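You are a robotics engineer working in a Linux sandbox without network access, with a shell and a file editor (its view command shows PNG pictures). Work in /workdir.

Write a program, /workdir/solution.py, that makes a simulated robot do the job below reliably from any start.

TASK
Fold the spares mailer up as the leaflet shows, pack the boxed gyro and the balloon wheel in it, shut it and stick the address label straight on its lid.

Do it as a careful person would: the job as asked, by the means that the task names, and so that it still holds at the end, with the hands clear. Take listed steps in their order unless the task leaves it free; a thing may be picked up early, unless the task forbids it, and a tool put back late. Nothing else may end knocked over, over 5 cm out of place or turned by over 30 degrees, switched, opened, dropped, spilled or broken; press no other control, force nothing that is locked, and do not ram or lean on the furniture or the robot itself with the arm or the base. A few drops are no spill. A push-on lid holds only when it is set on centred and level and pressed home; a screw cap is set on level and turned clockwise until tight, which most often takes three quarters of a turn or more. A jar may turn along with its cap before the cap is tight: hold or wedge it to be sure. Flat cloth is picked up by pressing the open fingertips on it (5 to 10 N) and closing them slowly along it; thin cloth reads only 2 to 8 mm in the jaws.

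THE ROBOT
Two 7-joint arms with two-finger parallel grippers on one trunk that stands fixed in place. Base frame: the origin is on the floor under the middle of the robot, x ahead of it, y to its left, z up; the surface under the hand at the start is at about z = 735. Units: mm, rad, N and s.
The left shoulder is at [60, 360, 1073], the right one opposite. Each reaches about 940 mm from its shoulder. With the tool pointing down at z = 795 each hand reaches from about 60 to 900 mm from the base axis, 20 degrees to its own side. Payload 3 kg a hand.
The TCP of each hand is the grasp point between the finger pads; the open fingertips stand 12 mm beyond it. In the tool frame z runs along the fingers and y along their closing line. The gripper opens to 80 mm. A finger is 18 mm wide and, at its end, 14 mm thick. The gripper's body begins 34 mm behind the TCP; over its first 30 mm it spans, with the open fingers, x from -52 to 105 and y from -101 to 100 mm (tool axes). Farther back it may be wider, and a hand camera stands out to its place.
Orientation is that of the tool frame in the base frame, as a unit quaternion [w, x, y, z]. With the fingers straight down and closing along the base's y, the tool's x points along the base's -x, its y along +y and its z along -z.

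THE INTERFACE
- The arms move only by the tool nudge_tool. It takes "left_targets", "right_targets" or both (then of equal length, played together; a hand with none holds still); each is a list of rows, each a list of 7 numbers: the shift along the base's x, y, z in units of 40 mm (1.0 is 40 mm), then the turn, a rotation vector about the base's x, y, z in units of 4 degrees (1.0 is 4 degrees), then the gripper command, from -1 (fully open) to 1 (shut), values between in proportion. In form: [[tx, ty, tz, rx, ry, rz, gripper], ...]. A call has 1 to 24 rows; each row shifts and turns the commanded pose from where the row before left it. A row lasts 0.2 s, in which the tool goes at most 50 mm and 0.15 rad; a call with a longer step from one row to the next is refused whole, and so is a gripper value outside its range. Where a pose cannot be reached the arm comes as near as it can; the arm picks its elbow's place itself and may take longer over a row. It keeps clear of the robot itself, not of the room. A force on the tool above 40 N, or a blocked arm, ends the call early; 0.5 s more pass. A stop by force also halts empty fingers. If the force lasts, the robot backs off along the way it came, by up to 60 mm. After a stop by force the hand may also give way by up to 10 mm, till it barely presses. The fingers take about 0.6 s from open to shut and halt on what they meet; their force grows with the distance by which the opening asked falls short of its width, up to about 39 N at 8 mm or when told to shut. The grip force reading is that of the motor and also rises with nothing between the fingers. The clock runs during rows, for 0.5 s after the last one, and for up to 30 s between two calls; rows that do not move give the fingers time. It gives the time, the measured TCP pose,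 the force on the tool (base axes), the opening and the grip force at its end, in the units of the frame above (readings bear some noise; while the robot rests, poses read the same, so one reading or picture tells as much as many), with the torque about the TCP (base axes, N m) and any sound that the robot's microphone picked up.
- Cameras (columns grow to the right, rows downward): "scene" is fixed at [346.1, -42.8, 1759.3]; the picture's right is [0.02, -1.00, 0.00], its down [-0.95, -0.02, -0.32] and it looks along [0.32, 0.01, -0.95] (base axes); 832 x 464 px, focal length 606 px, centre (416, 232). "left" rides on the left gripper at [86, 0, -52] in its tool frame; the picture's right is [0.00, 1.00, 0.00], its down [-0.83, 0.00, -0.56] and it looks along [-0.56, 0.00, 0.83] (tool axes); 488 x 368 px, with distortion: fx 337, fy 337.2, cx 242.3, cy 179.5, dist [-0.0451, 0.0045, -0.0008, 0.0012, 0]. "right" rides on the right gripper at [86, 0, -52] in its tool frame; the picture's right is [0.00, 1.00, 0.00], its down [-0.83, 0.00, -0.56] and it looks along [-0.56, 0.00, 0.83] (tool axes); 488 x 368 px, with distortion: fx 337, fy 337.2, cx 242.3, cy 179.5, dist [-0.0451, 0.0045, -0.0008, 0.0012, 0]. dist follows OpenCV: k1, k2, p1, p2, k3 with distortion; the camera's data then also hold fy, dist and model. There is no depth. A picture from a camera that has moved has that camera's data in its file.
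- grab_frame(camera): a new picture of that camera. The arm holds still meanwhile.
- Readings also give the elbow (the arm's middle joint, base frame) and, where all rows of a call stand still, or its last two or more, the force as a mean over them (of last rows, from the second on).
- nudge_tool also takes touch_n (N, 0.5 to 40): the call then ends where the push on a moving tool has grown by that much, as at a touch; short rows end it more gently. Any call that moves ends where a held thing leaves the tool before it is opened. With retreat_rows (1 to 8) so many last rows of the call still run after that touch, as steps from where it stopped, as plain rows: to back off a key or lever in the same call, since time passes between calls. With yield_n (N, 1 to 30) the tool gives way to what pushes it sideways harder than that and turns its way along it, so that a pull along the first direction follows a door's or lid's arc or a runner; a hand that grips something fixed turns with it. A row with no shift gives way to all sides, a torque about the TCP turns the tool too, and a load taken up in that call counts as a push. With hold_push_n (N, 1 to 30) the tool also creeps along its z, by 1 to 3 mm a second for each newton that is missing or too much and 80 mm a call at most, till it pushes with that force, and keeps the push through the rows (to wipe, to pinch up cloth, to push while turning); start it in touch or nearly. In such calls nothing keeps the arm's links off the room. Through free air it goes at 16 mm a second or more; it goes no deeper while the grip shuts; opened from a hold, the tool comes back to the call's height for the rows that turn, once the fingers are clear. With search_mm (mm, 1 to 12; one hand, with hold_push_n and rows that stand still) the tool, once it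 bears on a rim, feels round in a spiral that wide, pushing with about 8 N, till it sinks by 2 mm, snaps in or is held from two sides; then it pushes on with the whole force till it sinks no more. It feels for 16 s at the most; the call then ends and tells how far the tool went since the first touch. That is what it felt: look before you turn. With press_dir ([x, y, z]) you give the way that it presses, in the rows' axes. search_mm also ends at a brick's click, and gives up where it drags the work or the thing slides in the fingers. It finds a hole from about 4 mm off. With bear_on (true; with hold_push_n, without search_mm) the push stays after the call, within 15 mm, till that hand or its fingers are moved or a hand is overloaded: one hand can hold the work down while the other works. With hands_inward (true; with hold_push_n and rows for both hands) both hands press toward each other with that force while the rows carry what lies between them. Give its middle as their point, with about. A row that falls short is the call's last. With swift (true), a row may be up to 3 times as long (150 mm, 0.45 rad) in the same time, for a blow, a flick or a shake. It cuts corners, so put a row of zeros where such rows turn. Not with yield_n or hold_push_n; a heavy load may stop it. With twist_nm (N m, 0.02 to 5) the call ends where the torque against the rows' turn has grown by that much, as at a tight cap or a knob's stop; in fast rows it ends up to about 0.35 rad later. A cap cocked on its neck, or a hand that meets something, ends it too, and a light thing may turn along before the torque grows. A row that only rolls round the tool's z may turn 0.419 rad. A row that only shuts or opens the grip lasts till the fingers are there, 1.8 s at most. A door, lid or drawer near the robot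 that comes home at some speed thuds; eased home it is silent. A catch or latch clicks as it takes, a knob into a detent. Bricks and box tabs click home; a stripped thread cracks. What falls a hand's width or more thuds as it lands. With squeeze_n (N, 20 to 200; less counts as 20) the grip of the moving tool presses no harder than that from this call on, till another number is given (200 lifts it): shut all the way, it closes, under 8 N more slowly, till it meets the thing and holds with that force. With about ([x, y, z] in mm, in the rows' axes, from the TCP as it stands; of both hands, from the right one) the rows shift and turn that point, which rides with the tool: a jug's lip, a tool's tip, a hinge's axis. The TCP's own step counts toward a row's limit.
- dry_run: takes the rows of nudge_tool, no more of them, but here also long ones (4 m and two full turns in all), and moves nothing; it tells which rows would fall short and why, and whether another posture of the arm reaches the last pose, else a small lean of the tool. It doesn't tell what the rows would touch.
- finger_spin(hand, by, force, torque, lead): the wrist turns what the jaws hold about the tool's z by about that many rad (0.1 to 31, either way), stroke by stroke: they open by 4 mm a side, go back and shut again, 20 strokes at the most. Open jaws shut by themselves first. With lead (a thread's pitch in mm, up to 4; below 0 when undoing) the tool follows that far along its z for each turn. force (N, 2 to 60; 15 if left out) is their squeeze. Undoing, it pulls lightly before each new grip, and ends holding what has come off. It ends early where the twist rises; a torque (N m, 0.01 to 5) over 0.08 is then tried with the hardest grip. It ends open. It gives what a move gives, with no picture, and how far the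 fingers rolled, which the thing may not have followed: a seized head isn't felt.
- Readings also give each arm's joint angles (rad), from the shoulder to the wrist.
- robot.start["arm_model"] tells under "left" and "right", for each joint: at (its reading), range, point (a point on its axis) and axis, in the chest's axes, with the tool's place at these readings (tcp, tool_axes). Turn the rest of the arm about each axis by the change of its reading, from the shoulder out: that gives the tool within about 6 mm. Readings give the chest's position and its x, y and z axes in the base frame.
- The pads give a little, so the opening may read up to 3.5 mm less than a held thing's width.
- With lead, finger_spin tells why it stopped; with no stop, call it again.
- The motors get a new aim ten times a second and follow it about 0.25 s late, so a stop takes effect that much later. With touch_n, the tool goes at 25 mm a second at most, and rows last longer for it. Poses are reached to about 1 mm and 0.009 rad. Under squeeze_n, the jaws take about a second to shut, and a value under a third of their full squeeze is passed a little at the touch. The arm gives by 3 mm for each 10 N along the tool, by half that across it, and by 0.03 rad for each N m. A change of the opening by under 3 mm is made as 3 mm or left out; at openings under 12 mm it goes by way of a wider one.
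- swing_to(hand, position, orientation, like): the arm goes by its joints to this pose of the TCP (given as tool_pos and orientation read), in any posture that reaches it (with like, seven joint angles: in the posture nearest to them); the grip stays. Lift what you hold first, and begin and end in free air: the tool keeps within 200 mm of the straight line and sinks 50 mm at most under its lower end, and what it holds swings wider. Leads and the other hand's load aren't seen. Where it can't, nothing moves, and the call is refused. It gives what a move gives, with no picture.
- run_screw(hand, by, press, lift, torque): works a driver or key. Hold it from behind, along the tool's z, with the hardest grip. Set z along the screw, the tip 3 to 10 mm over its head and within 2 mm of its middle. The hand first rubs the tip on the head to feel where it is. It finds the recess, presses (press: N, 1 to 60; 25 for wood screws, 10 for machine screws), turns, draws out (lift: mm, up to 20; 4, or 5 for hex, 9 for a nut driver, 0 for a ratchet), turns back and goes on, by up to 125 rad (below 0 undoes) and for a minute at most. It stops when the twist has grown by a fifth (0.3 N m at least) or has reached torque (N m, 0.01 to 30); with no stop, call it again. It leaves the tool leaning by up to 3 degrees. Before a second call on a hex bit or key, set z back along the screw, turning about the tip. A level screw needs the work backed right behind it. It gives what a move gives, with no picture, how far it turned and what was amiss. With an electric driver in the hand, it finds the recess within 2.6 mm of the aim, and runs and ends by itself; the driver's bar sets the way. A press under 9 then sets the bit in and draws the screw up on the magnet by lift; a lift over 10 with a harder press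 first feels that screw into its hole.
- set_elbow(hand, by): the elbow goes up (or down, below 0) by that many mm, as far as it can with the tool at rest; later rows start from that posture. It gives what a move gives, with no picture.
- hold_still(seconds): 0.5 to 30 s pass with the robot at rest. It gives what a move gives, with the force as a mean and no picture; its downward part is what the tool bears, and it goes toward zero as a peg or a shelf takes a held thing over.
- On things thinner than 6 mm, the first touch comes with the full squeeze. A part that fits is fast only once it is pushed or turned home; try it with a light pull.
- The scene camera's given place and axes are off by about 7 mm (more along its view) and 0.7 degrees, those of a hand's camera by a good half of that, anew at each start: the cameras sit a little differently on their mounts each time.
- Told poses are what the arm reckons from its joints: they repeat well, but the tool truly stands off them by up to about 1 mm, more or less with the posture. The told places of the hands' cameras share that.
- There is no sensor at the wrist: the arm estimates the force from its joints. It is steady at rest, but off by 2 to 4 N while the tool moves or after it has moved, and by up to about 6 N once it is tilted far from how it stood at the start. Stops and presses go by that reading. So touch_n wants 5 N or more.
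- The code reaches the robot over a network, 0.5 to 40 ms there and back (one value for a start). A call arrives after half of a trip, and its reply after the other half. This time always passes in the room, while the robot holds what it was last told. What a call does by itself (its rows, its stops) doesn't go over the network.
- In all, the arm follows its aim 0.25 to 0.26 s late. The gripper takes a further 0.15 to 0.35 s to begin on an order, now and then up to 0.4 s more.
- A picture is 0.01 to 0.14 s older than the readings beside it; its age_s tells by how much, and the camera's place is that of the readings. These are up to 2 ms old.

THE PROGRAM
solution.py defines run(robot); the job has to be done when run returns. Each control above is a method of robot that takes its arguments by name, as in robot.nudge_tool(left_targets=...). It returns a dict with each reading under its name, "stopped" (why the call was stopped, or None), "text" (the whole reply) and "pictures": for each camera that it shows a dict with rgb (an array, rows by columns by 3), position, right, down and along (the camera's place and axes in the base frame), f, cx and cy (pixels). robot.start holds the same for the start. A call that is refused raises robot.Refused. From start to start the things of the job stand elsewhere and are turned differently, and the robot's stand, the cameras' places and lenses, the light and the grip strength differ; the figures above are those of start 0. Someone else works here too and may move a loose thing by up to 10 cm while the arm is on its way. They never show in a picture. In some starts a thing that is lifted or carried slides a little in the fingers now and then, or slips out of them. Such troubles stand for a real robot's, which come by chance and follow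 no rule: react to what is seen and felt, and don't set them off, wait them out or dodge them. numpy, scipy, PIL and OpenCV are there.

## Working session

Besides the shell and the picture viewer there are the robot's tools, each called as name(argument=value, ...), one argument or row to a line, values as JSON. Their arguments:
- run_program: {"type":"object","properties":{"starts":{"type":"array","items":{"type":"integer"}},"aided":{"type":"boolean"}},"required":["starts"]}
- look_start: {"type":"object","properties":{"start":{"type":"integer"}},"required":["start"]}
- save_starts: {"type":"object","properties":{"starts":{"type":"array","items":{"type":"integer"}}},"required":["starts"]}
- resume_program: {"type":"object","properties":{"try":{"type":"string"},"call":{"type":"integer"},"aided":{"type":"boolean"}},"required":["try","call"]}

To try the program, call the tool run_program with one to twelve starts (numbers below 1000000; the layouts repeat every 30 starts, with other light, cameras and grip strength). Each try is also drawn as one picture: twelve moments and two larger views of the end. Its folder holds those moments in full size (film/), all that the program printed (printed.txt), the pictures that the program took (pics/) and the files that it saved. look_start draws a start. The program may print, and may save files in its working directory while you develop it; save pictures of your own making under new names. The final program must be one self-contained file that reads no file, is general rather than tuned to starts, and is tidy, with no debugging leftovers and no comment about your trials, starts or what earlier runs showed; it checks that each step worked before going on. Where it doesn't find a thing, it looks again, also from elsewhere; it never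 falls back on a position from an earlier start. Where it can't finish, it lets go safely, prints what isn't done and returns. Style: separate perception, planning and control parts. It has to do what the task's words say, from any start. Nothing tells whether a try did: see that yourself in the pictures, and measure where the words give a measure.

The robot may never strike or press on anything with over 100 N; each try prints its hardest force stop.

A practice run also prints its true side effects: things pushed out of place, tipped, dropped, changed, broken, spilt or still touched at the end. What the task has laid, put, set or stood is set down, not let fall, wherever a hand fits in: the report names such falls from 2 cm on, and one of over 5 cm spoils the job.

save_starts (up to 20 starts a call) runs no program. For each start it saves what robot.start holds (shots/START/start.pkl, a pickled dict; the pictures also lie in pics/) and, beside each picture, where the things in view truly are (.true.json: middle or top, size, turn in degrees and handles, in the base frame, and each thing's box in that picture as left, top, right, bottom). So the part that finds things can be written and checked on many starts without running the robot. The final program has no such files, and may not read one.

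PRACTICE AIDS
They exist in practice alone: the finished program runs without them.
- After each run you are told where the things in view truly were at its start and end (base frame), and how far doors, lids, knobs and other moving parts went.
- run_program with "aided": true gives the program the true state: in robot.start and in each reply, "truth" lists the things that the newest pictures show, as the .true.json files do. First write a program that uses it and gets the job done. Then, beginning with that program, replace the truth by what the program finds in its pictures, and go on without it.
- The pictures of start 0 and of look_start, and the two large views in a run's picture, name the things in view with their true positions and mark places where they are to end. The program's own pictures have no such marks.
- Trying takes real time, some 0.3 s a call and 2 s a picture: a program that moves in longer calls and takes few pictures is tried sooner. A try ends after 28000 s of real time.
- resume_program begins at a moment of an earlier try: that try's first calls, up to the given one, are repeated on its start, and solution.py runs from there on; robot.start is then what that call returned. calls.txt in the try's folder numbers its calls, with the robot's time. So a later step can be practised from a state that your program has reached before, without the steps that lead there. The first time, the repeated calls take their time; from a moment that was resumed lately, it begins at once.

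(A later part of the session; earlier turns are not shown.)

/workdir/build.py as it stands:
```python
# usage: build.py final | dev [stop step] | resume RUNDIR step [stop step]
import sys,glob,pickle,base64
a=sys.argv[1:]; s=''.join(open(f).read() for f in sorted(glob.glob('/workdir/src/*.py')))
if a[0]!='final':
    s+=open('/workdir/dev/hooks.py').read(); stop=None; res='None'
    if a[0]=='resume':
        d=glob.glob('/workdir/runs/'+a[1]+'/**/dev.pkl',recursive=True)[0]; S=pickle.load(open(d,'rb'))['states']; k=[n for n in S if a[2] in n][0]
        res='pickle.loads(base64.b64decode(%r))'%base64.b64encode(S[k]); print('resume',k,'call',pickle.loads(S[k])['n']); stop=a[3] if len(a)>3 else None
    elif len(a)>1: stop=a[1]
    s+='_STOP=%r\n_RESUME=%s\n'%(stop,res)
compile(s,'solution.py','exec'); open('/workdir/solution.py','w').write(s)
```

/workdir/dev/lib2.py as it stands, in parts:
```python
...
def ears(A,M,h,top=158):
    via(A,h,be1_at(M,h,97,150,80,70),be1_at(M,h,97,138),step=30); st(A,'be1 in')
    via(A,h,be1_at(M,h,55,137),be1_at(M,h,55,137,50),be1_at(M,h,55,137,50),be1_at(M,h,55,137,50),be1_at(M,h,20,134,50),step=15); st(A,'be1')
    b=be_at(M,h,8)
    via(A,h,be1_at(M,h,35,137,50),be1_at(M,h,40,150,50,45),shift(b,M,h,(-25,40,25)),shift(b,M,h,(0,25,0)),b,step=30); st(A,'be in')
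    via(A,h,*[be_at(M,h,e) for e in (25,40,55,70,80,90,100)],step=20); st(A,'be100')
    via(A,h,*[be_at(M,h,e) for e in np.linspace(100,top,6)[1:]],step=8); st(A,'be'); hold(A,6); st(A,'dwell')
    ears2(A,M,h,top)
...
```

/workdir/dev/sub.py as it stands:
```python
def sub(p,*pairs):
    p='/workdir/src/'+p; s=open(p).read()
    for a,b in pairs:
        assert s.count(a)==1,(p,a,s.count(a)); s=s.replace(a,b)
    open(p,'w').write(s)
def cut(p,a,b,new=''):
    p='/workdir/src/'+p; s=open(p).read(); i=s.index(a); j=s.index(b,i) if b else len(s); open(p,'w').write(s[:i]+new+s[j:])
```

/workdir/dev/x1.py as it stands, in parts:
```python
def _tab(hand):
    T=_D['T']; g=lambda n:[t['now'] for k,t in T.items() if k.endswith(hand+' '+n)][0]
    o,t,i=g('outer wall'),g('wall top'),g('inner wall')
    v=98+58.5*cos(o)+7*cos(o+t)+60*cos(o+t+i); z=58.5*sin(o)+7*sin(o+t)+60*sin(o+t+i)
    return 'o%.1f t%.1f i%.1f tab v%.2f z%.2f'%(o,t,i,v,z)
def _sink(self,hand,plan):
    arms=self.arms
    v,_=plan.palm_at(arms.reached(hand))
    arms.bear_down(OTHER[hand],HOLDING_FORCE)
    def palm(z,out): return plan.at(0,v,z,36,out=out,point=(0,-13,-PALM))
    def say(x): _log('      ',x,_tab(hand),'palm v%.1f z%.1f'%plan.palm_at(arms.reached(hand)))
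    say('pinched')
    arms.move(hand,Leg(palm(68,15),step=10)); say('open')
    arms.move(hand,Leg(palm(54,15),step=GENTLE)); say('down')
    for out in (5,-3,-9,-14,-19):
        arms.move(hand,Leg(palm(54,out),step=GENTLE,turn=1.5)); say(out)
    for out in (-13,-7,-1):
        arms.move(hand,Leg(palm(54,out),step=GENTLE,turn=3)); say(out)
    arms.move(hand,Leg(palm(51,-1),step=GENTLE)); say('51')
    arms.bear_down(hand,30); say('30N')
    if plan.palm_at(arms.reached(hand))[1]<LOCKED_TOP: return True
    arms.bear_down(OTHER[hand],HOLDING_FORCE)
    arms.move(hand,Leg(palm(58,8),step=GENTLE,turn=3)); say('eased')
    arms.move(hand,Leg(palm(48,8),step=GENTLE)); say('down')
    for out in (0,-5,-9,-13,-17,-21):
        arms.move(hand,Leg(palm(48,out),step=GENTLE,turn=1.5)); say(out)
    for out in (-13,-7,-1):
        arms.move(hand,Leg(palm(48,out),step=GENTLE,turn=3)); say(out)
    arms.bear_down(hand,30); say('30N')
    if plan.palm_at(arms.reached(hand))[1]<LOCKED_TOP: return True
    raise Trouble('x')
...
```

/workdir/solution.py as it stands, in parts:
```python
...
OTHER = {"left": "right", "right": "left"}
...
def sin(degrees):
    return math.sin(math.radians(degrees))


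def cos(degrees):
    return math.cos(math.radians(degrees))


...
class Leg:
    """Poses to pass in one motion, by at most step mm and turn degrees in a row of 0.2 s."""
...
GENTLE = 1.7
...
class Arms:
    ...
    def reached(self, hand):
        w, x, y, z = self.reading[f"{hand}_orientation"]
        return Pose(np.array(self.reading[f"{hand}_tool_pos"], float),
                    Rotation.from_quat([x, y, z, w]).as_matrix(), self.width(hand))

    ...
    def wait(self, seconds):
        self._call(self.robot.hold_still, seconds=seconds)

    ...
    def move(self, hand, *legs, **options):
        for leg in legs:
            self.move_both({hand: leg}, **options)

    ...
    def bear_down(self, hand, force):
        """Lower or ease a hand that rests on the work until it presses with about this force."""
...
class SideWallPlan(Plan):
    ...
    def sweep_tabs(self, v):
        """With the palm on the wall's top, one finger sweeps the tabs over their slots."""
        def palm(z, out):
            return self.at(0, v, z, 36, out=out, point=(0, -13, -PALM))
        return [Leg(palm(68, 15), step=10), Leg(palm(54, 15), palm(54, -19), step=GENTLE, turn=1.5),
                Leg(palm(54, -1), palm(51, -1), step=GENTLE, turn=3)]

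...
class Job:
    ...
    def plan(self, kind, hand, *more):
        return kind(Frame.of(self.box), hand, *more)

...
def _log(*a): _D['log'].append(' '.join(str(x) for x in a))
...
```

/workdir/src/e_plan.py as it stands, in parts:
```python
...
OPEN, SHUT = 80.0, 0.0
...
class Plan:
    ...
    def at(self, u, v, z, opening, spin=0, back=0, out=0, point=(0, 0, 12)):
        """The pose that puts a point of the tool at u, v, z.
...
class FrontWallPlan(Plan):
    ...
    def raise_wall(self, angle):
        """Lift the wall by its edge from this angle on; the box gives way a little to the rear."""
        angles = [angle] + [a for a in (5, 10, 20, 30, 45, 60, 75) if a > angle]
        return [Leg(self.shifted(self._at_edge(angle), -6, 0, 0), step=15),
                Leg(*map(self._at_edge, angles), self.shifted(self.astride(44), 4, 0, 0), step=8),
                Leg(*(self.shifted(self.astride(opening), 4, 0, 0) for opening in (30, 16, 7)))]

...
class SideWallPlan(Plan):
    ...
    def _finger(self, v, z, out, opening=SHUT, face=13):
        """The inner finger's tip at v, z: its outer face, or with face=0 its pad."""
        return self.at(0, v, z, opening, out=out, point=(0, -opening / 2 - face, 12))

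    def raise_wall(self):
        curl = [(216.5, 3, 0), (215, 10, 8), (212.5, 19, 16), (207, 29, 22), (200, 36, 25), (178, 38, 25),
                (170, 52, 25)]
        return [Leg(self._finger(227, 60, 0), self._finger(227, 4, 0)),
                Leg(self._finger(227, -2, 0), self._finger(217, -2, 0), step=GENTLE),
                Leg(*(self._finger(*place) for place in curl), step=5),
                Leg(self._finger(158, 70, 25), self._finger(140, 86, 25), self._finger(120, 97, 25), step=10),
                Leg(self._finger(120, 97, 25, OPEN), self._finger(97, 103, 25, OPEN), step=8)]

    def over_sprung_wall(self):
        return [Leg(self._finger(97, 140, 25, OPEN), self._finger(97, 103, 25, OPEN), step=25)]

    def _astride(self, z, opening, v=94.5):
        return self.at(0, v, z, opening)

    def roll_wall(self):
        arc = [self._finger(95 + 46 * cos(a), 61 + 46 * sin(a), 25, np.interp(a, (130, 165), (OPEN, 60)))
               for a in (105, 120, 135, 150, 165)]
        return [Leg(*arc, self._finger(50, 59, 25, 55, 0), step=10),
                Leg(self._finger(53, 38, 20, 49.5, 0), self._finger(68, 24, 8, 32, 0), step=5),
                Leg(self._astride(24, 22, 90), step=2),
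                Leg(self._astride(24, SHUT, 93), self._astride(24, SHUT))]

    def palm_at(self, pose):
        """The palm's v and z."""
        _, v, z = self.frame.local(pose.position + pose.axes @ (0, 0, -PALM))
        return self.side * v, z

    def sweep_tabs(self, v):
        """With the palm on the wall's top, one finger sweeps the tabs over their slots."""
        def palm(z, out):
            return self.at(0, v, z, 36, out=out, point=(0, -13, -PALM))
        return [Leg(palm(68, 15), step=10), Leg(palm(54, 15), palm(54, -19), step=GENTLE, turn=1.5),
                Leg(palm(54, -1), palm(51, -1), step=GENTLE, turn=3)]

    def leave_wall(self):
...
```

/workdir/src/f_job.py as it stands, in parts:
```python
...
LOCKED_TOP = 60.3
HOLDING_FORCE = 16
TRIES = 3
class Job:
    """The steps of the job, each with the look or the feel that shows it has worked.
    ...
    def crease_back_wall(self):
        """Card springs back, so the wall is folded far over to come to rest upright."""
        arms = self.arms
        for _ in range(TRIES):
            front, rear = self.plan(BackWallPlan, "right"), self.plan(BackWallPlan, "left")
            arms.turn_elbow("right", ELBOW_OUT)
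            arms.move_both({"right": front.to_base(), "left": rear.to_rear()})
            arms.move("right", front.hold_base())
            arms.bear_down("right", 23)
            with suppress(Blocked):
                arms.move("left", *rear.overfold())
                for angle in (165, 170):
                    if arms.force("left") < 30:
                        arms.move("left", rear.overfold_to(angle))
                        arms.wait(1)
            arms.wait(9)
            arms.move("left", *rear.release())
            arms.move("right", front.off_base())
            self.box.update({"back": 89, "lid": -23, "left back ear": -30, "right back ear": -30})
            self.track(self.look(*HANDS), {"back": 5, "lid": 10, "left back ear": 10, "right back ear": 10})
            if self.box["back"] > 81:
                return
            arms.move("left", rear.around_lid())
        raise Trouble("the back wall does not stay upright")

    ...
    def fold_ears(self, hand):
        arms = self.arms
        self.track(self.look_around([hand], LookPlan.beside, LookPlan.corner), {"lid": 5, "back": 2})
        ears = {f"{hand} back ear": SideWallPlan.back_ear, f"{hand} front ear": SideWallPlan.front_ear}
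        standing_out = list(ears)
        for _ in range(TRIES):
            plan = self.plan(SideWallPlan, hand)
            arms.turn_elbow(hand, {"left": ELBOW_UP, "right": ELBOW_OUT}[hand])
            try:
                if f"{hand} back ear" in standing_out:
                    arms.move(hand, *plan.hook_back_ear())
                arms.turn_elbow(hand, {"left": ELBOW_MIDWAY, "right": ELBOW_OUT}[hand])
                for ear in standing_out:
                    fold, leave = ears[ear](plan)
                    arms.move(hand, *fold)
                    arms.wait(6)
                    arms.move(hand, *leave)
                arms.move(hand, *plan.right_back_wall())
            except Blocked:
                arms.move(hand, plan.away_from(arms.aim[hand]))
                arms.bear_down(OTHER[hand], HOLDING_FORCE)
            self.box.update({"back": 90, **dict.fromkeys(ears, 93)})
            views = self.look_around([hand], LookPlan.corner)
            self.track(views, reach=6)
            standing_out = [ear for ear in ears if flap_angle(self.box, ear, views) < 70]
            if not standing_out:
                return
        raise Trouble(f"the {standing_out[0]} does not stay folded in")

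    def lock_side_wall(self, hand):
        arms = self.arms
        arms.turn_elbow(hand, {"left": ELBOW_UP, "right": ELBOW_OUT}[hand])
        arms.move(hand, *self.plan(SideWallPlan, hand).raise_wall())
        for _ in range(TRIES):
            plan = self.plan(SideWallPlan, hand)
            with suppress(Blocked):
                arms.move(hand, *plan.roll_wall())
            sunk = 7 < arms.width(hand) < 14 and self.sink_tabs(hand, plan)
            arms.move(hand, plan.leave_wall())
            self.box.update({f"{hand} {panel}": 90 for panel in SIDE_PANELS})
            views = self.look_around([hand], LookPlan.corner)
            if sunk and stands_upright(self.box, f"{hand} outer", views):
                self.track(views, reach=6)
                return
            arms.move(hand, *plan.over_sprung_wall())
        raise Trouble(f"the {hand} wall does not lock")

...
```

```bash
cd /workdir; grep -A70 "pinched" runs/068_start26/log.txt | sed 's/  */ /g' | cut -c1-150
```

```text
 pinched o90.6 t45.0 i128.2 tab v85.91 z3.75 palm v95.2 z70.2
186 t342 lock_side_wall:8 l 683,-19,748 y0 t0 Li=125 Lt=32 | l[1,-2,2] w37 s25 r[-1,0,16] w3 
 open o89.5 t32.0 i124.9 tab v70.83 z9.48 palm v107.5 z64.6
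187 t344 lock_side_wall:8 l 683,-19,748 y0 t0 Li=87 Lo=88 Lt=72 | l[-4,0,18] w37 s25 r[1,1,15] w3 
 down o88.2 t71.7 i86.6 tab v69.34 z5.85 palm v105.3 z59.4
188 t346 lock_side_wall:8 l 683,-19,748 y0 t0 Lt=82 | l[-5,-3,13] w37 s20 r[0,0,15] w3 
 5 o88.9 t81.7 i85.5 tab v77.80 z1.39 palm v105.3 z59.8
189 t348 lock_side_wall:8 l 683,-19,748 y0 t0 Li=102 Lt=72 | l[-4,-3,12] w38 s16 r[1,2,15] w3 
 -3 o89.5 t71.5 i102.3 tab v84.89 z1.19 palm v105.0 z62.3
190 t350 lock_side_wall:8 l 683,-19,748 y0 t0 Li=109 Lo=90 Lt=69 | l[-2,-5,12] w38 s14 r[2,3,15] w3 
 -9 o89.9 t69.3 i109.4 tab v90.09 z1.00 palm v103.9 z63.4
191 t351 lock_side_wall:8 l 683,-18,748 y1 t0 Li=104 Lt=76 | l[-1,-10,7] w38 s12 r[1,3,15] w3 
 -14 o89.8 t76.5 i103.8 tab v91.51 z0.16 palm v101.5 z62.9
192 t352 lock_side_wall:8 l 682,-16,748 y1 t0 | l[-1,-10,5] w38 s11 r[4,6,14] w3 
 -19 o89.8 t76.8 i103.5 tab v91.50 z0.12 palm v99.9 z62.5
193 t353 lock_side_wall:8 l 682,-16,748 y1 t0 | l[-4,-7,9] w37 s12 r[5,6,14] w3 
 -13 o89.7 t76.8 i102.3 tab v90.24 z0.15 palm v102.3 z62.3
194 t354 lock_side_wall:8 l 682,-16,748 y1 t0 Li=101 Lt=78 | l[-3,-6,11] w37 s15 r[5,7,13] w3 
 -7 o89.6 t78.5 i100.7 tab v90.30 z-0.04 palm v104.0 z61.9
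195 t355 lock_side_wall:8 l 682,-16,748 y1 t0 Li=98 Lt=81 | l[-1,-4,13] w37 s17 r[4,6,13] w3 
 -1 o89.5 t81.0 i98.2 tab v90.25 z-0.33 palm v104.5 z61.0
196 t356 lock_side_wall:8 l 682,-16,748 y1 t0 | l[-5,-1,18] w37 s17 r[5,6,13] w3 
 51 o89.6 t81.0 i98.2 tab v90.25 z-0.34 palm v104.4 z61.0
197 t358 lock_side_wall:8 l 682,-16,748 y1 t0 Li=91 Lt=90 | l[-7,-1,24] w37 s17 r[6,7,13] w3 
198 t358 lock_side_wall:8 l 682,-16,748 y1 t0 | l[-8,0,27] w37 s17 r[6,7,13] w3 
199 t359 lock_side_wall:8 l 682,-16,748 y1 t0 | l[-10,0,29] w37 s17 r[6,7,12] w3 
 30N o89.6 t90.7 i89.7 tab v91.41 z-1.54 palm v104.1 z59.8
200 t361 lock_side_wall:9 l 682,-16,748 y1 t0 | l[-1,1,-1] w61 s17 r[2,4,15] w3 
201 t362 lock_side_wall:11 l 682,-17,749 y1 t0 | l[-2,0,-1] w80 s17 r[2,4,15] w3 
202 t363 lock_side_wall:11 w 682,-17,749 y1 t0 | l[-2,1,0] w80 r[3,5,14] w3 
204 t364 give_up:4 l 682,-17,749 y1 t0 | l[-2,1,0] w80 s17 r[3,4,14] w3 
205 t366 give_up:5 l 682,-17,748 y1 t0 | l[0,1,-3] w80 s15 r[2,2,15] w3 
206 t368 give_up:4 r 682,-17,748 y1 t0 | l[1,1,-3] w80 r[1,0,-1] w42 s68 
207 t371 give_up:5 r 682,-17,748 y1 t0 | l[-2,0,-2] w80 r[0,2,-4] w42 s68 
END {'B': 91.3, 'F': 91.1, 'lid': -22.4, 'RBe': 89.5, 'RFe': 89.5, 'Ri': 90.2, 'Ro': 89.5, 'Rt': 89.1, 'LBe': 90.1, 'LFe': 90.2, 'Li': 90.6, 'Lo': 89.
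```

```bash
cd /workdir; python3 - <<'EOF'
s=open('dev/x1.py').read()
i=s.index("    arms.move(hand,Leg(palm(68,15)"); j=s.index("    if plan.palm_at")
s=s[:i]+"""    arms.move(hand,*plan.sweep_tabs(v)); say('swept')
    arms.bear_down(hand,30); say('30N')
"""+s[j:]
open('dev/x2.py','w').write(s)
EOF
python3 build.py resume 067_start26 "locking the left" "letting go of the tray"; cat dev/x2.py >> solution.py
```

```text
resume locking the left wall call 173
```

resume_program(
  try="067_start26",
  call=173,
  aided=true,
)

```text
start 26: the program ran to its end; ended at 362 s after 25 calls; force stops 0; side effects: none; picture: runs/069_start26/film.png
truly, at the start (base frame, mm): spares mailer middle [570.0, 56.0, 748.0], turned -90.0 degrees; boxed gyro middle [723.0, 313.0, 755.0], turned -8.0 degrees; spares mailer inside top [574.0, 56.0, 750.0], turned -90.0 degrees; balloon wheel middle [552.0, 371.0, 755.0], turned 86.0 degrees; address label middle [658.0, -289.0, 822.0], turned -90.0 degrees; spares mailer right wall top middle [571.0, -104.0, 748.0], turned to -0.0 degrees (shut 90.0, open 0.0); spares mailer right outer wall middle [570.0, -72.0, 748.0], turned to 0.0 degrees (shut 90.0, open 0.0); spares mailer right inner wall middle [571.0, -136.0, 748.0], turned to -0.0 degrees (shut 90.0, open 0.0); spares mailer right front ear middle [486.0, -65.0, 748.0], turned to -0.0 degrees (shut 90.0, open 0.0); spares mailer right back ear middle [655.0, -64.0, 748.0], turned to 0.0 degrees (shut 90.0, open 0.0); spares mailer front wall middle [484.0, 55.0, 748.0], turned to 0.0 degrees (shut 90.0, open 0.0); spares mailer left inner wall middle [568.0, 247.0, 748.0], turned to -0.0 degrees (shut 90.0, open 0.0); spares mailer left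 wall top middle [569.0, 216.0, 748.0], turned to -0.0 degrees (shut 90.0, open 0.0); spares mailer left front ear middle [485.0, 175.0, 748.0], turned to -0.0 degrees (shut 90.0, open 0.0); spares mailer back wall middle [655.0, 56.0, 748.0], turned to -0.0 degrees (shut 90.0, open 0.0); black project board middle [653.0, 56.0, 741.0], turned -90.0 degrees
truly, at the end (base frame, mm): spares mailer middle [682.0, -19.0, 748.0], turned -89.0 degrees; boxed gyro middle [723.0, 313.0, 755.0], turned -8.0 degrees; spares mailer inside top [686.0, -19.0, 750.0], turned -89.0 degrees; balloon wheel middle [552.0, 371.0, 755.0], turned 86.0 degrees; spares mailer left lid wing middle [757.0, 90.0, 859.0], turned to 1.1 degrees (shut 90.0, open 0.0); spares mailer tuck flap middle [788.0, -18.0, 932.0], turned to -1.1 degrees (shut 90.0, open 0.0); spares mailer right lid wing middle [760.0, -127.0, 858.0], turned to 0.0 degrees (shut 90.0, open 0.0); spares mailer right wall top middle [683.0, -115.0, 807.0], turned to 89.0 degrees (shut 90.0, open 0.0); spares mailer lid middle [758.0, -18.0, 858.0], turned to -22.4 degrees (shut 90.0, open 0.0); spares mailer left wall top middle [681.0, 76.0, 806.0], turned to 90.6 degrees (shut 90.0, open 0.0); spares mailer right inner wall middle [683.0, -111.0, 778.0], turned to 90.3 degrees (shut 90.0, open 0.0); spares mailer right outer wall middle [683.0, -118.0, 778.0], turned to 89.5 degrees (shut 90.0, open 0.0); spares mailer front wall middle [626.0, -20.0, 777.0], turned to 90.9 degrees (shut 90.0, open 0.0); spares mailer left outer wall middle [681.0, 79.0, 778.0], turned to 89.5 degrees (shut 90.0, open 0.0); spares mailer left inner wall middle [681.0, 72.0, 778.0], turned to 88.7 degrees (shut 90.0, open 0.0); spares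 mailer left front ear middle [650.0, 75.0, 776.0], turned to 89.5 degrees (shut 90.0, open 0.0)
truly, parts that move: spares mailer right wall top turns from 90 (shut) to 0 (open) degrees: -0 at the start, -0 to 89.1 on the way, 89 at the end; spares mailer right outer wall turns from 90 (shut) to 0 (open) degrees: 0 at the start, 0 to 89.5 on the way, 89.5 at the end; spares mailer right inner wall turns from 90 (shut) to 0 (open) degrees: -0 at the start, -0 to 90.3 on the way, 90.3 at the end; spares mailer right front ear turns from 90 (shut) to 0 (open) degrees: -0 at the start, -0 to -0 on the way, -0 at the end; spares mailer right back ear turns from 90 (shut) to 0 (open) degrees: 0 at the start, 0 to 0 on the way, 0 at the end; spares mailer front wall turns from 90 (shut) to 0 (open) degrees: 0 at the start, 0 to 91.1 on the way, 90.9 at the end; spares mailer left inner wall turns from 90 (shut) to 0 (open) degrees: -0 at the start, -0 to 122.8 on the way, 88.7 at the end; spares mailer left wall top turns from 90 (shut) to 0 (open) degrees: -0 at the start, -0 to 91.8 on the way, 90.6 at the end
Stopped while letting go of the tray: dev stop.
Not done: letting go of the tray, packing the gyro, packing the wheel, creasing the wings, shutting the lid, peeling the label, sticking the label on
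```

```bash
cd /workdir; grep -A70 "pinched" runs/069_start26/log.txt | sed 's/  */ /g' | cut -c1-150 | grep -v give_up
```

```text
 pinched o90.5 t56.4 i122.8 tab v91.31 z2.32 palm v93.9 z70.1
184 t339 lock_side_wall:8 l 682,-22,748 y0 t0 Li=113 Lo=89 Lt=45 | l[1,-2,-1] w36 s26 r[0,-2,15] w3 
185 t344 lock_side_wall:8 l 682,-21,748 y0 t0 Li=108 Lt=70 | l[2,-9,8] w37 s16 r[1,0,14] w3 
186 t346 lock_side_wall:8 l 681,-17,748 y1 t0 Lt=73 | l[-4,-12,4] w38 s12 r[3,8,11] w3 
187 t349 lock_side_wall:8 l 681,-17,748 y1 t0 Li=99 Lt=81 | l[-6,-1,16] w36 s17 r[4,8,11] w3 
 swept o89.6 t80.6 i98.6 tab v90.25 z-0.30 palm v104.3 z61.1
188 t350 lock_side_wall:8 l 681,-17,748 y1 t0 Li=90 Lt=90 | l[-8,-1,19] w36 s17 r[4,8,10] w3 
189 t351 lock_side_wall:8 l 681,-17,748 y1 t0 | l[-8,0,25] w36 s17 r[4,8,10] w3 
190 t352 lock_side_wall:8 l 681,-17,748 y1 t0 Li=89 Lt=92 | l[-10,1,29] w36 s17 r[4,8,10] w3 
 30N o89.6 t91.8 i88.6 tab v91.41 z-1.67 palm v103.8 z59.6
191 t353 lock_side_wall:9 l 681,-19,749 y1 t0 | l[0,0,-1] w60 s18 r[0,4,12] w3 
192 t354 lock_side_wall:11 l 682,-19,748 y1 t0 | l[-1,3,-2] w80 s17 r[1,4,11] w3 
193 t356 lock_side_wall:11 w 682,-19,749 y1 t0 | l[-1,3,-1] w80 r[0,4,12] w3 
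END {'B': 91.3, 'F': 91.1, 'LFe': 89.5, 'lid': -22.4, 'Ri': 90.2, 'Ro': 89.5, 'Rt': 89.1, 'LBe': 89.5, 'Li': 88.6, 'Lo': 88.8, 'Lt': 91.8} [([249.2, 3
```

```bash
cd /workdir/dev; python3 - <<'EOF'
from sub import *
cut('e_plan.py','    def raise_wall(self):\n        curl','    def palm_at','''    def raise_wall(self):
        """Lift the wall by its end, stand it up and turn its inner half in over the ears."""
        curl = [(216.5, 3, 0), (215, 10, 8), (212.5, 19, 16), (207, 29, 22), (200, 36, 25), (178, 38, 25),
                (170, 52, 25)]
        arc = [self._finger(95 + 46 * cos(a), 61 + 46 * sin(a), 25, np.interp(a, (130, 165), (OPEN, 60)))
               for a in (105, 120, 135, 150, 165)]
        return [Leg(self._finger(227, 60, 0), self._finger(227, 4, 0)),
                Leg(self._finger(227, -2, 0), self._finger(217, -2, 0), step=GENTLE),
                Leg(*(self._finger(*place) for place in curl), step=5),
                Leg(self._finger(158, 70, 25), self._finger(140, 86, 25), self._finger(120, 97, 25), step=10),
                Leg(self._finger(120, 97, 25, OPEN), self._finger(97, 103, 25, OPEN), step=8),
                Leg(*arc, step=10)]

    def gather_wall(self):
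        """The outer finger stands a wall up again that has sprung open."""
        return [Leg(self._finger(105, 120, 35, 70, 0), self._finger(105, 77, 35, 70, 0), step=25),
                Leg(self._finger(60, 72, 35, 70, 0), step=8)]

    def _astride(self, z, opening, v=94.5):
        return self.at(0, v, z, opening)

    def pinch_wall(self):
        """The inner finger rolls the inner half down against the ears."""
        return [Leg(self._finger(50, 59, 25, 55, 0), step=10),
                Leg(self._finger(53, 38, 20, 49.5, 0), self._finger(68, 24, 8, 32, 0), step=5),
                Leg(self._astride(24, 22, 90), step=2),
                Leg(self._astride(24, SHUT, 93), self._astride(24, SHUT))]

''')
sub('e_plan.py',('''        return [Leg(palm(68, 15), step=10), Leg(palm(54, 15), palm(54, -19), step=GENTLE, turn=1.5),
                Leg(palm(54, -1), palm(51, -1), step=GENTLE, turn=3)]''','''        return [Leg(palm(68, 15), step=10),
                Leg(palm(54, 15), palm(50, 0), palm(49, -8), step=GENTLE, turn=1.5),
                Leg(palm(49, -20), turn=0.8), Leg(palm(50, -1), step=GENTLE, turn=3)]'''))
sub('f_job.py',('arms.move(hand, *plan.roll_wall())','arms.move(hand, *plan.pinch_wall())'),('plan.over_sprung_wall()','plan.gather_wall()'),
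('''        arms.bear_down(OTHER[hand], HOLDING_FORCE)
        try:
            arms.move(hand, *plan.sweep_tabs(v))
            arms.bear_down(hand, 30)
        except Blocked:
            return False
        arms.wait(2)
        return plan.palm_at(arms.reached(hand))[1] < LOCKED_TOP
''','''        for _ in range(TRIES):
            arms.bear_down(OTHER[hand], HOLDING_FORCE)
            with suppress(Blocked):
                arms.move(hand, *plan.sweep_tabs(v))
                arms.bear_down(hand, 30)
                arms.wait(2)
                if plan.palm_at(arms.reached(hand))[1] < LOCKED_TOP:
                    return True
        return False
'''))
sub('e_plan.py',('Leg(palm(49, -20), turn=0.8)','Leg(palm(49, -20), step=GENTLE, turn=0.8)'))
EOF
cd ..; python3 - <<'EOF'
s=open('dev/x1.py').read()
s=s[:s.index('def _sink')]+'''
_st=Job.sink_tabs; _k=[0]
def _sink(self,hand,plan):
    _k[0]+=1
    if _k[0]==1: return False
    mv=self.arms.move_both
    def mb(legs,**o):
        mv(legs,**o); _log('      ',_tab(hand),'palm v%.1f z%.1f'%plan.palm_at(self.arms.reached(hand)))
    self.arms.move_both=mb
    r=_st(self,hand,plan); del self.arms.move_both
    return r
Job.sink_tabs=_sink
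'''
open('dev/x3.py','w').write(s)
EOF
python3 build.py resume 067_start26 "locking the left" "letting go of the tray"; cat dev/x3.py >> solution.py
```

```text
resume locking the left wall call 173
```

resume_program(
  try="067_start26",
  call=173,
  aided=true,
)

```text
start 26: the program ran to its end; ended at 387 s after 43 calls; force stops 0; side effects: none; picture: runs/070_start26/film.png
truly, at the start (base frame, mm): spares mailer middle [570.0, 56.0, 748.0], turned -90.0 degrees; boxed gyro middle [723.0, 313.0, 755.0], turned -8.0 degrees; spares mailer inside top [574.0, 56.0, 750.0], turned -90.0 degrees; balloon wheel middle [552.0, 371.0, 755.0], turned 86.0 degrees; address label middle [658.0, -289.0, 822.0], turned -90.0 degrees; spares mailer right wall top middle [571.0, -104.0, 748.0], turned to -0.0 degrees (shut 90.0, open 0.0); spares mailer right outer wall middle [570.0, -72.0, 748.0], turned to 0.0 degrees (shut 90.0, open 0.0); spares mailer right inner wall middle [571.0, -136.0, 748.0], turned to -0.0 degrees (shut 90.0, open 0.0); spares mailer right front ear middle [486.0, -65.0, 748.0], turned to -0.0 degrees (shut 90.0, open 0.0); spares mailer right back ear middle [655.0, -64.0, 748.0], turned to 0.0 degrees (shut 90.0, open 0.0); spares mailer front wall middle [484.0, 55.0, 748.0], turned to 0.0 degrees (shut 90.0, open 0.0); spares mailer left inner wall middle [568.0, 247.0, 748.0], turned to -0.0 degrees (shut 90.0, open 0.0); spares mailer left wall top middle [569.0, 216.0, 748.0], turned to -0.0 degrees (shut 90.0, open 0.0); spares mailer left front ear middle [485.0, 175.0, 748.0], turned to -0.0 degrees (shut 90.0, open 0.0); spares mailer back wall middle [655.0, 56.0, 748.0], turned to -0.0 degrees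 (shut 90.0, open 0.0); black project board middle [653.0, 56.0, 741.0], turned -90.0 degrees
truly, at the end (base frame, mm): spares mailer middle [682.0, -18.0, 748.0], turned -89.0 degrees; boxed gyro middle [723.0, 313.0, 755.0], turned -8.0 degrees; spares mailer inside top [686.0, -18.0, 750.0], turned -89.0 degrees; balloon wheel middle [552.0, 371.0, 755.0], turned 86.0 degrees; spares mailer tuck flap middle [787.0, -17.0, 932.0], turned to -1.0 degrees (shut 90.0, open 0.0); spares mailer left lid wing middle [756.0, 91.0, 859.0], turned to 1.1 degrees (shut 90.0, open 0.0); spares mailer left inner wall middle [681.0, 107.0, 822.0], turned to 73.4 degrees (shut 90.0, open 0.0); spares mailer lid middle [757.0, -17.0, 858.0], turned to -22.4 degrees (shut 90.0, open 0.0); spares mailer right lid wing middle [759.0, -125.0, 859.0], turned to 0.0 degrees (shut 90.0, open 0.0); spares mailer right wall top middle [683.0, -113.0, 807.0], turned to 88.8 degrees (shut 90.0, open 0.0); spares mailer left wall top middle [681.0, 120.0, 795.0], turned to 0.3 degrees (shut 90.0, open 0.0); spares mailer left front ear middle [649.0, 77.0, 776.0], turned to 88.8 degrees (shut 90.0, open 0.0); spares mailer left back ear middle [712.0, 78.0, 776.0], turned to 88.8 degrees (shut 90.0, open 0.0); spares mailer right inner wall middle [683.0, -109.0, 778.0], turned to 90.5 degrees (shut 90.0, open 0.0); spares mailer left outer wall middle [681.0, 99.0, 771.0], turned to 49.7 degrees (shut 90.0, open 0.0); spares mailer right outer wall middle [683.0, -116.0, 778.0], turned to 89.5 degrees (shut 90.0, open 0.0)
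truly, parts that move: spares mailer right wall top turns from 90 (shut) to 0 (open) degrees: -0 at the start, -0 to 89.1 on the way, 88.8 at the end; spares mailer right outer wall turns from 90 (shut) to 0 (open) degrees: 0 at the start, 0 to 89.5 on the way, 89.5 at the end; spares mailer right inner wall turns from 90 (shut) to 0 (open) degrees: -0 at the start, -0 to 90.5 on the way, 90.5 at the end; spares mailer right front ear turns from 90 (shut) to 0 (open) degrees: -0 at the start, -0 to -0 on the way, -0 at the end; spares mailer right back ear turns from 90 (shut) to 0 (open) degrees: 0 at the start, 0 to 0 on the way, 0 at the end; spares mailer front wall turns from 90 (shut) to 0 (open) degrees: 0 at the start, 0 to 91.3 on the way, 90.2 at the end; spares mailer left inner wall turns from 90 (shut) to 0 (open) degrees: -0 at the start, -0 to 134.5 on the way, 73.4 at the end; spares mailer left wall top turns from 90 (shut) to 0 (open) degrees: -0 at the start, -12.5 to 46.9 on the way, 0.3 at the end
Stopped while locking the left wall: the left wall does not lock.
Not done: locking the left wall, letting go of the tray, packing the gyro, packing the wheel, creasing the wings, shutting the lid, peeling the label, sticking the label on
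```

```bash
cd /workdir; tail -n +8 runs/070_start26/log.txt | sed 's/  */ /g; s/lock_side_wall/lsw/' | cut -c1-170 | grep -v give_up
```

```text
180 t333 lsw:3 l 682,-22,748 y0 t0 Li=58 Lo=90 Lt=26 | l[0,0,2] w60 s33 r[-1,-1,16] w3 
181 t334 lsw:7 l 682,-22,748 y0 t0 Li=68 Lt=30 | l[0,2,3] w56 s33 r[0,0,15] w3 
182 t336 lsw:7 l 682,-22,748 y0 t0 LFe=92 Li=122 Lo=88 Lt=26 | l[-1,1,0] w32 s22 r[0,-1,15] w3 
183 t337 lsw:7 l 682,-22,749 y0 t0 LBe=90 LFe=90 Li=134 Lo=90 Lt=24 | l[-3,-3,-2] w23 s18 r[0,-1,14] w3 
184 t338 lsw:7 l 682,-21,748 y0 t0 Li=128 Lt=47 | l[-4,-3,1] w11 s18 r[0,0,14] w3 
185 t340 lsw:9 l 682,-20,749 y1 t0 Li=71 Lo=50 Lt=22 | l[0,2,-3] w60 s19 r[-1,2,13] w3 
186 t341 lsw:11 l 682,-20,749 y1 t0 | l[0,1,-1] w80 s18 r[-1,2,13] w3 
187 t342 lsw:11 w 682,-20,748 y1 t0 | l[0,0,-2] w80 r[-1,2,13] w3 
189 t345 lsw:15 l 682,-20,748 y1 t0 Li=73 | l[0,2,0] w70 s34 r[-2,1,13] w3 
190 t346 lsw:15 l 682,-20,749 y1 t0 Li=71 Lo=62 | l[-1,3,-2] w70 s34 r[-1,2,13] w3 
191 t348 lsw:7 l 683,-23,749 y0 t0 Li=97 Lo=72 Lt=5 | l[1,8,0] w58 s25 r[-3,-4,14] w3 
192 t350 lsw:7 l 684,-25,749 y0 t0 Li=112 Lo=69 | l[2,5,-2] w34 s14 r[-1,-2,-1] w3 STOP stopped in row 6 (left hand): the held thing left the tool; the commanded pose is 
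193 t352 lsw:7 r 684,-23,749 y0 t0 Lo=72 Lt=2 | l[0,7,-1] w35 r[1,-12,14] w3 s68 
194 t354 lsw:7 l 684,-23,749 y0 t0 Lo=75 Lt=-4 | l[0,10,-1] w36 s14 r[0,-11,15] w3 
195 t355 lsw:7 l 684,-22,750 y0 t1 Li=128 Lo=73 Lt=-11 | l[2,13,-3] w31 s11 r[-2,-12,16] w3 
196 t356 lsw:7 l 683,-21,750 y0 t1 | l[1,6,-3] w31 s11 r[-1,-9,16] w3 
197 t357 lsw:9 l 682,-16,749 y1 t0 Li=72 Lo=50 Lt=1 | l[-1,1,-2] w61 s10 r[3,6,10] w3 
198 t358 lsw:11 l 682,-16,748 y1 t0 | l[-2,0,-2] w80 s10 r[2,4,11] w3 
199 t359 lsw:11 w 682,-16,748 y1 t0 | l[-2,-1,-2] w80 r[2,5,12] w3 
201 t362 lsw:15 l 682,-16,748 y1 t0 | l[1,2,0] w70 s24 r[2,4,13] w3 
202 t364 lsw:15 l 682,-16,748 y1 t0 Lo=70 | l[1,2,0] w70 s25 r[2,4,12] w3 
203 t364 lsw:7 l 682,-18,749 y0 t0 Li=87 Lo=86 Lt=-9 | l[1,10,-1] w58 s16 r[-1,0,13] w3 
204 t366 lsw:7 l 683,-21,748 y0 t0 Li=128 Lo=76 | l[1,9,4] w40 s6 r[-2,-4,13] w3 
205 t368 lsw:7 l 682,-20,749 y0 t0 Lt=-11 | l[1,8,1] w36 s2 r[-2,-4,13] w3 
206 t370 lsw:7 l 682,-19,750 y0 t1 Li=130 Lt=-12 | l[0,2,-2] w35 s2 r[-2,-3,14] w3 
207 t372 lsw:9 l 682,-18,748 y1 t0 Li=74 Lo=50 Lt=-1 | l[-1,2,-2] w60 s2 r[1,2,12] w3 
208 t373 lsw:11 l 682,-18,748 y1 t0 | l[0,2,-2] w80 s4 r[0,1,10] w3 
209 t374 lsw:11 w 682,-18,748 y1 t0 | l[-1,2,-1] w80 r[0,2,11] w3 
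211 t377 lsw:15 l 682,-18,748 y1 t0 Lo=47 | l[-1,0,1] w70 s15 r[0,2,12] w3 
212 t378 lsw:15 l 682,-18,748 y1 t0 Lo=67 | l[0,0,-1] w70 s16 r[1,2,11] w3 
END {'B': 91.3, 'F': 91.1, 'LFe': 90.1, 'lid': -22.4, 'Ri': 90.2, 'Ro': 89.5, 'Rt': 89.1, 'LBe': 90.1, 'Li': 74.5, 'Lo': 49.7, 'Lt': -1.1} [([263.1, 333.1, 1327.9], [-0.0
```

```bash
cd /workdir/dev; python3 - <<'EOF'
from sub import *
cut('e_plan.py','    def gather_wall','    def _astride','''    def gather_wall(self):
        """The outer finger stands a wall up again that has sprung open; the inner one passes over it."""
        def outer_finger(v, z, out):
            return self.at(0, v, z, 30 + out, out=out, point=(0, 15 + out / 2, 12))
        return [Leg(outer_finger(185, 100, 40), outer_finger(185, 38, 50)),
                Leg(*(outer_finger(101, 37, out) for out in (50, 45, 40, 35, 30)), step=8)]

''')
EOF
cd ..; python3 build.py resume 067_start26 "locking the left" "letting go of the tray"; cat dev/x3.py >> solution.py
```

```text
resume locking the left wall call 173
```

resume_program(
  try="067_start26",
  call=173,
  aided=true,
)

```text
start 26: the program ran to its end; ended at 386 s after 37 calls; force stops 0; side effects: none; picture: runs/071_start26/film.png
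truly, at the start (base frame, mm): spares mailer middle [570.0, 56.0, 748.0], turned -90.0 degrees; boxed gyro middle [723.0, 313.0, 755.0], turned -8.0 degrees; spares mailer inside top [574.0, 56.0, 750.0], turned -90.0 degrees; balloon wheel middle [552.0, 371.0, 755.0], turned 86.0 degrees; address label middle [658.0, -289.0, 822.0], turned -90.0 degrees; spares mailer right wall top middle [571.0, -104.0, 748.0], turned to -0.0 degrees (shut 90.0, open 0.0); spares mailer right outer wall middle [570.0, -72.0, 748.0], turned to 0.0 degrees (shut 90.0, open 0.0); spares mailer right inner wall middle [571.0, -136.0, 748.0], turned to -0.0 degrees (shut 90.0, open 0.0); spares mailer right front ear middle [486.0, -65.0, 748.0], turned to -0.0 degrees (shut 90.0, open 0.0); spares mailer right back ear middle [655.0, -64.0, 748.0], turned to 0.0 degrees (shut 90.0, open 0.0); spares mailer front wall middle [484.0, 55.0, 748.0], turned to 0.0 degrees (shut 90.0, open 0.0); spares mailer left inner wall middle [568.0, 247.0, 748.0], turned to -0.0 degrees (shut 90.0, open 0.0); spares mailer left wall top middle [569.0, 216.0, 748.0], turned to -0.0 degrees (shut 90.0, open 0.0); spares mailer left front ear middle [485.0, 175.0, 748.0], turned to -0.0 degrees (shut 90.0, open 0.0); spares mailer back wall middle [655.0, 56.0, 748.0], turned to -0.0 degrees (shut 90.0, open 0.0); black project board middle [653.0, 56.0, 741.0], turned -90.0 degrees
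truly, at the end (base frame, mm): spares mailer middle [682.0, -20.0, 748.0], turned -89.0 degrees; boxed gyro middle [723.0, 313.0, 755.0], turned -8.0 degrees; spares mailer inside top [686.0, -20.0, 750.0], turned -89.0 degrees; balloon wheel middle [552.0, 371.0, 755.0], turned 86.0 degrees; spares mailer left lid wing middle [757.0, 89.0, 858.0], turned to 1.1 degrees (shut 90.0, open 0.0); spares mailer tuck flap middle [788.0, -19.0, 932.0], turned to -1.0 degrees (shut 90.0, open 0.0); spares mailer right lid wing middle [760.0, -127.0, 858.0], turned to 0.0 degrees (shut 90.0, open 0.0); spares mailer right wall top middle [683.0, -115.0, 807.0], turned to 88.9 degrees (shut 90.0, open 0.0); spares mailer lid middle [758.0, -19.0, 858.0], turned to -22.4 degrees (shut 90.0, open 0.0); spares mailer left wall top middle [681.0, 75.0, 806.0], turned to 90.9 degrees (shut 90.0, open 0.0); spares mailer right inner wall middle [683.0, -111.0, 778.0], turned to 90.4 degrees (shut 90.0, open 0.0); spares mailer right outer wall middle [683.0, -118.0, 778.0], turned to 89.5 degrees (shut 90.0, open 0.0); spares mailer front wall middle [626.0, -21.0, 777.0], turned to 90.8 degrees (shut 90.0, open 0.0); spares mailer left outer wall middle [681.0, 79.0, 778.0], turned to 89.5 degrees (shut 90.0, open 0.0); spares mailer left inner wall middle [681.0, 72.0, 778.0], turned to 88.4 degrees (shut 90.0, open 0.0); spares mailer left front ear middle [649.0, 75.0, 776.0], turned to 89.5 degrees (shut 90.0, open 0.0)
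truly, parts that move: spares mailer right wall top turns from 90 (shut) to 0 (open) degrees: -0 at the start, -0 to 89.1 on the way, 88.9 at the end; spares mailer right outer wall turns from 90 (shut) to 0 (open) degrees: 0 at the start, 0 to 89.5 on the way, 89.5 at the end; spares mailer right inner wall turns from 90 (shut) to 0 (open) degrees: -0 at the start, -0 to 90.4 on the way, 90.4 at the end; spares mailer right front ear turns from 90 (shut) to 0 (open) degrees: -0 at the start, -0 to -0 on the way, -0 at the end; spares mailer right back ear turns from 90 (shut) to 0 (open) degrees: 0 at the start, 0 to 0 on the way, 0 at the end; spares mailer front wall turns from 90 (shut) to 0 (open) degrees: 0 at the start, 0 to 91.1 on the way, 90.8 at the end; spares mailer left inner wall turns from 90 (shut) to 0 (open) degrees: -0 at the start, -0 to 125.8 on the way, 88.4 at the end; spares mailer left wall top turns from 90 (shut) to 0 (open) degrees: -0 at the start, -0 to 90.9 on the way, 90.9 at the end
Stopped while letting go of the tray: dev stop.
Not done: letting go of the tray, packing the gyro, packing the wheel, creasing the wings, shutting the lid, peeling the label, sticking the label on
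```

```bash
cd /workdir; tail -n +8 runs/071_start26/log.txt | sed 's/  */ /g; s/lock_side_wall/lsw/' | cut -c1-170 | grep -v give_up
```

```text
180 t334 lsw:3 l 682,-22,748 y0 t0 Li=55 Lo=90 Lt=30 | l[-1,2,0] w60 s33 r[0,-1,14] w3 
181 t336 lsw:7 l 682,-22,748 y0 t0 Li=57 Lt=41 | l[0,2,2] w56 s33 r[0,-1,15] w3 
182 t338 lsw:7 l 683,-22,748 y0 t0 LFe=92 Li=102 Lo=88 Lt=48 | l[-1,2,-1] w32 s22 r[-1,-1,14] w3 
183 t339 lsw:7 l 682,-22,748 y0 t0 LBe=90 LFe=90 Li=117 Lo=89 Lt=45 | l[0,0,-2] w23 s18 r[-1,0,15] w3 
184 t340 lsw:7 l 682,-22,748 y0 t0 Li=126 Lt=51 | l[0,0,0] w10 s18 r[-1,-1,15] w3 
185 t342 lsw:9 l 682,-19,749 y1 t0 Li=66 Lo=50 Lt=25 | l[0,1,-1] w60 s19 r[0,4,14] w3 
186 t343 lsw:11 l 682,-19,749 y1 t0 | l[-1,0,0] w80 s18 r[1,4,12] w3 
187 t344 lsw:11 w 682,-19,749 y1 t0 | l[0,1,-2] w80 r[0,4,14] w3 
189 t347 lsw:15 l 682,-20,749 y1 t0 | l[1,1,-3] w80 s45 r[0,4,13] w3 
190 t350 lsw:15 l 683,-20,749 y0 t0 Li=68 Lo=87 | l[2,4,-2] w60 s27 r[1,3,14] w3 
191 t351 lsw:7 l 682,-20,749 y1 t0 Li=74 Lt=28 | l[1,2,-1] w56 s23 r[0,2,14] w3 
192 t354 lsw:7 l 683,-23,748 y0 t0 Li=112 Lt=40 | l[-1,0,1] w32 s12 r[1,-2,14] w3 
193 t355 lsw:7 l 683,-22,748 y0 t0 Li=125 Lo=90 | l[0,1,0] w23 s8 r[1,-1,14] w3 
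194 t356 lsw:7 l 683,-21,749 y0 t0 Lt=55 | l[-1,-2,0] w9 s8 r[2,2,14] w3 
195 t357 lsw:8 l 682,-21,748 y1 t0 Li=118 Lt=44 | l[0,-2,-3] w36 s16 r[1,1,14] w3 
 o89.3 t43.9 i117.8 tab v74.39 z6.87 palm v108.5 z64.4
196 t363 lsw:8 l 682,-20,748 y1 t0 Li=101 Lt=72 | l[-4,-8,20] w38 s5 r[3,4,12] w3 
197 t364 lsw:8 l 682,-20,748 y1 t0 Li=106 Lt=70 | l[-2,-10,20] w38 s5 r[3,4,12] w3 
 o89.6 t69.9 i105.9 tab v87.04 z1.14 palm v101.6 z63.1
198 t368 lsw:8 l 682,-18,748 y1 t0 Li=96 Lt=84 | l[-2,-16,11] w38 s1 r[5,9,11] w3 
 o89.6 t84.0 i96.5 tab v91.56 z-0.72 palm v97.1 z61.2
199 t370 lsw:8 l 682,-18,748 y1 t0 | l[-6,-9,20] w36 s7 r[5,10,10] w3 
 o89.4 t84.1 i95.2 tab v90.30 z-0.70 palm v101.0 z60.8
200 t370 lsw:8 l 682,-18,748 y1 t0 Li=93 Lt=86 | l[-7,-8,25] w36 s7 r[6,10,10] w3 
 o89.4 t86.2 i93.0 tab v90.17 z-0.95 palm v101.0 z60.5
201 t371 lsw:8 l 682,-18,748 y1 t0 Li=89 Lt=91 | l[-8,-8,27] w36 s7 r[6,10,10] w3 
 o89.4 t90.6 i88.8 tab v90.36 z-1.49 palm v101.0 z59.8
202 t374 lsw:8 w 682,-18,748 y1 t0 | l[-8,-8,27] w36 r[6,10,10] w3 
203 t376 lsw:9 l 681,-19,749 y1 t0 | l[-1,2,-1] w60 s8 r[1,5,13] w3 
204 t378 lsw:11 l 681,-19,748 y1 t0 | l[-1,2,-2] w80 s8 r[2,5,13] w3 
205 t379 lsw:11 w 682,-19,749 y1 t0 | l[0,2,-1] w80 r[2,4,13] w3 
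END {'B': 91.3, 'F': 91.1, 'LFe': 89.5, 'lid': -22.4, 'Ri': 90.2, 'Ro': 89.5, 'Rt': 89.1, 'LBe': 89.5, 'Li': 88.8, 'Lo': 90.0, 'Lt': 90.6} [([238.0, 335.1, 1345.1], [-0.0
```

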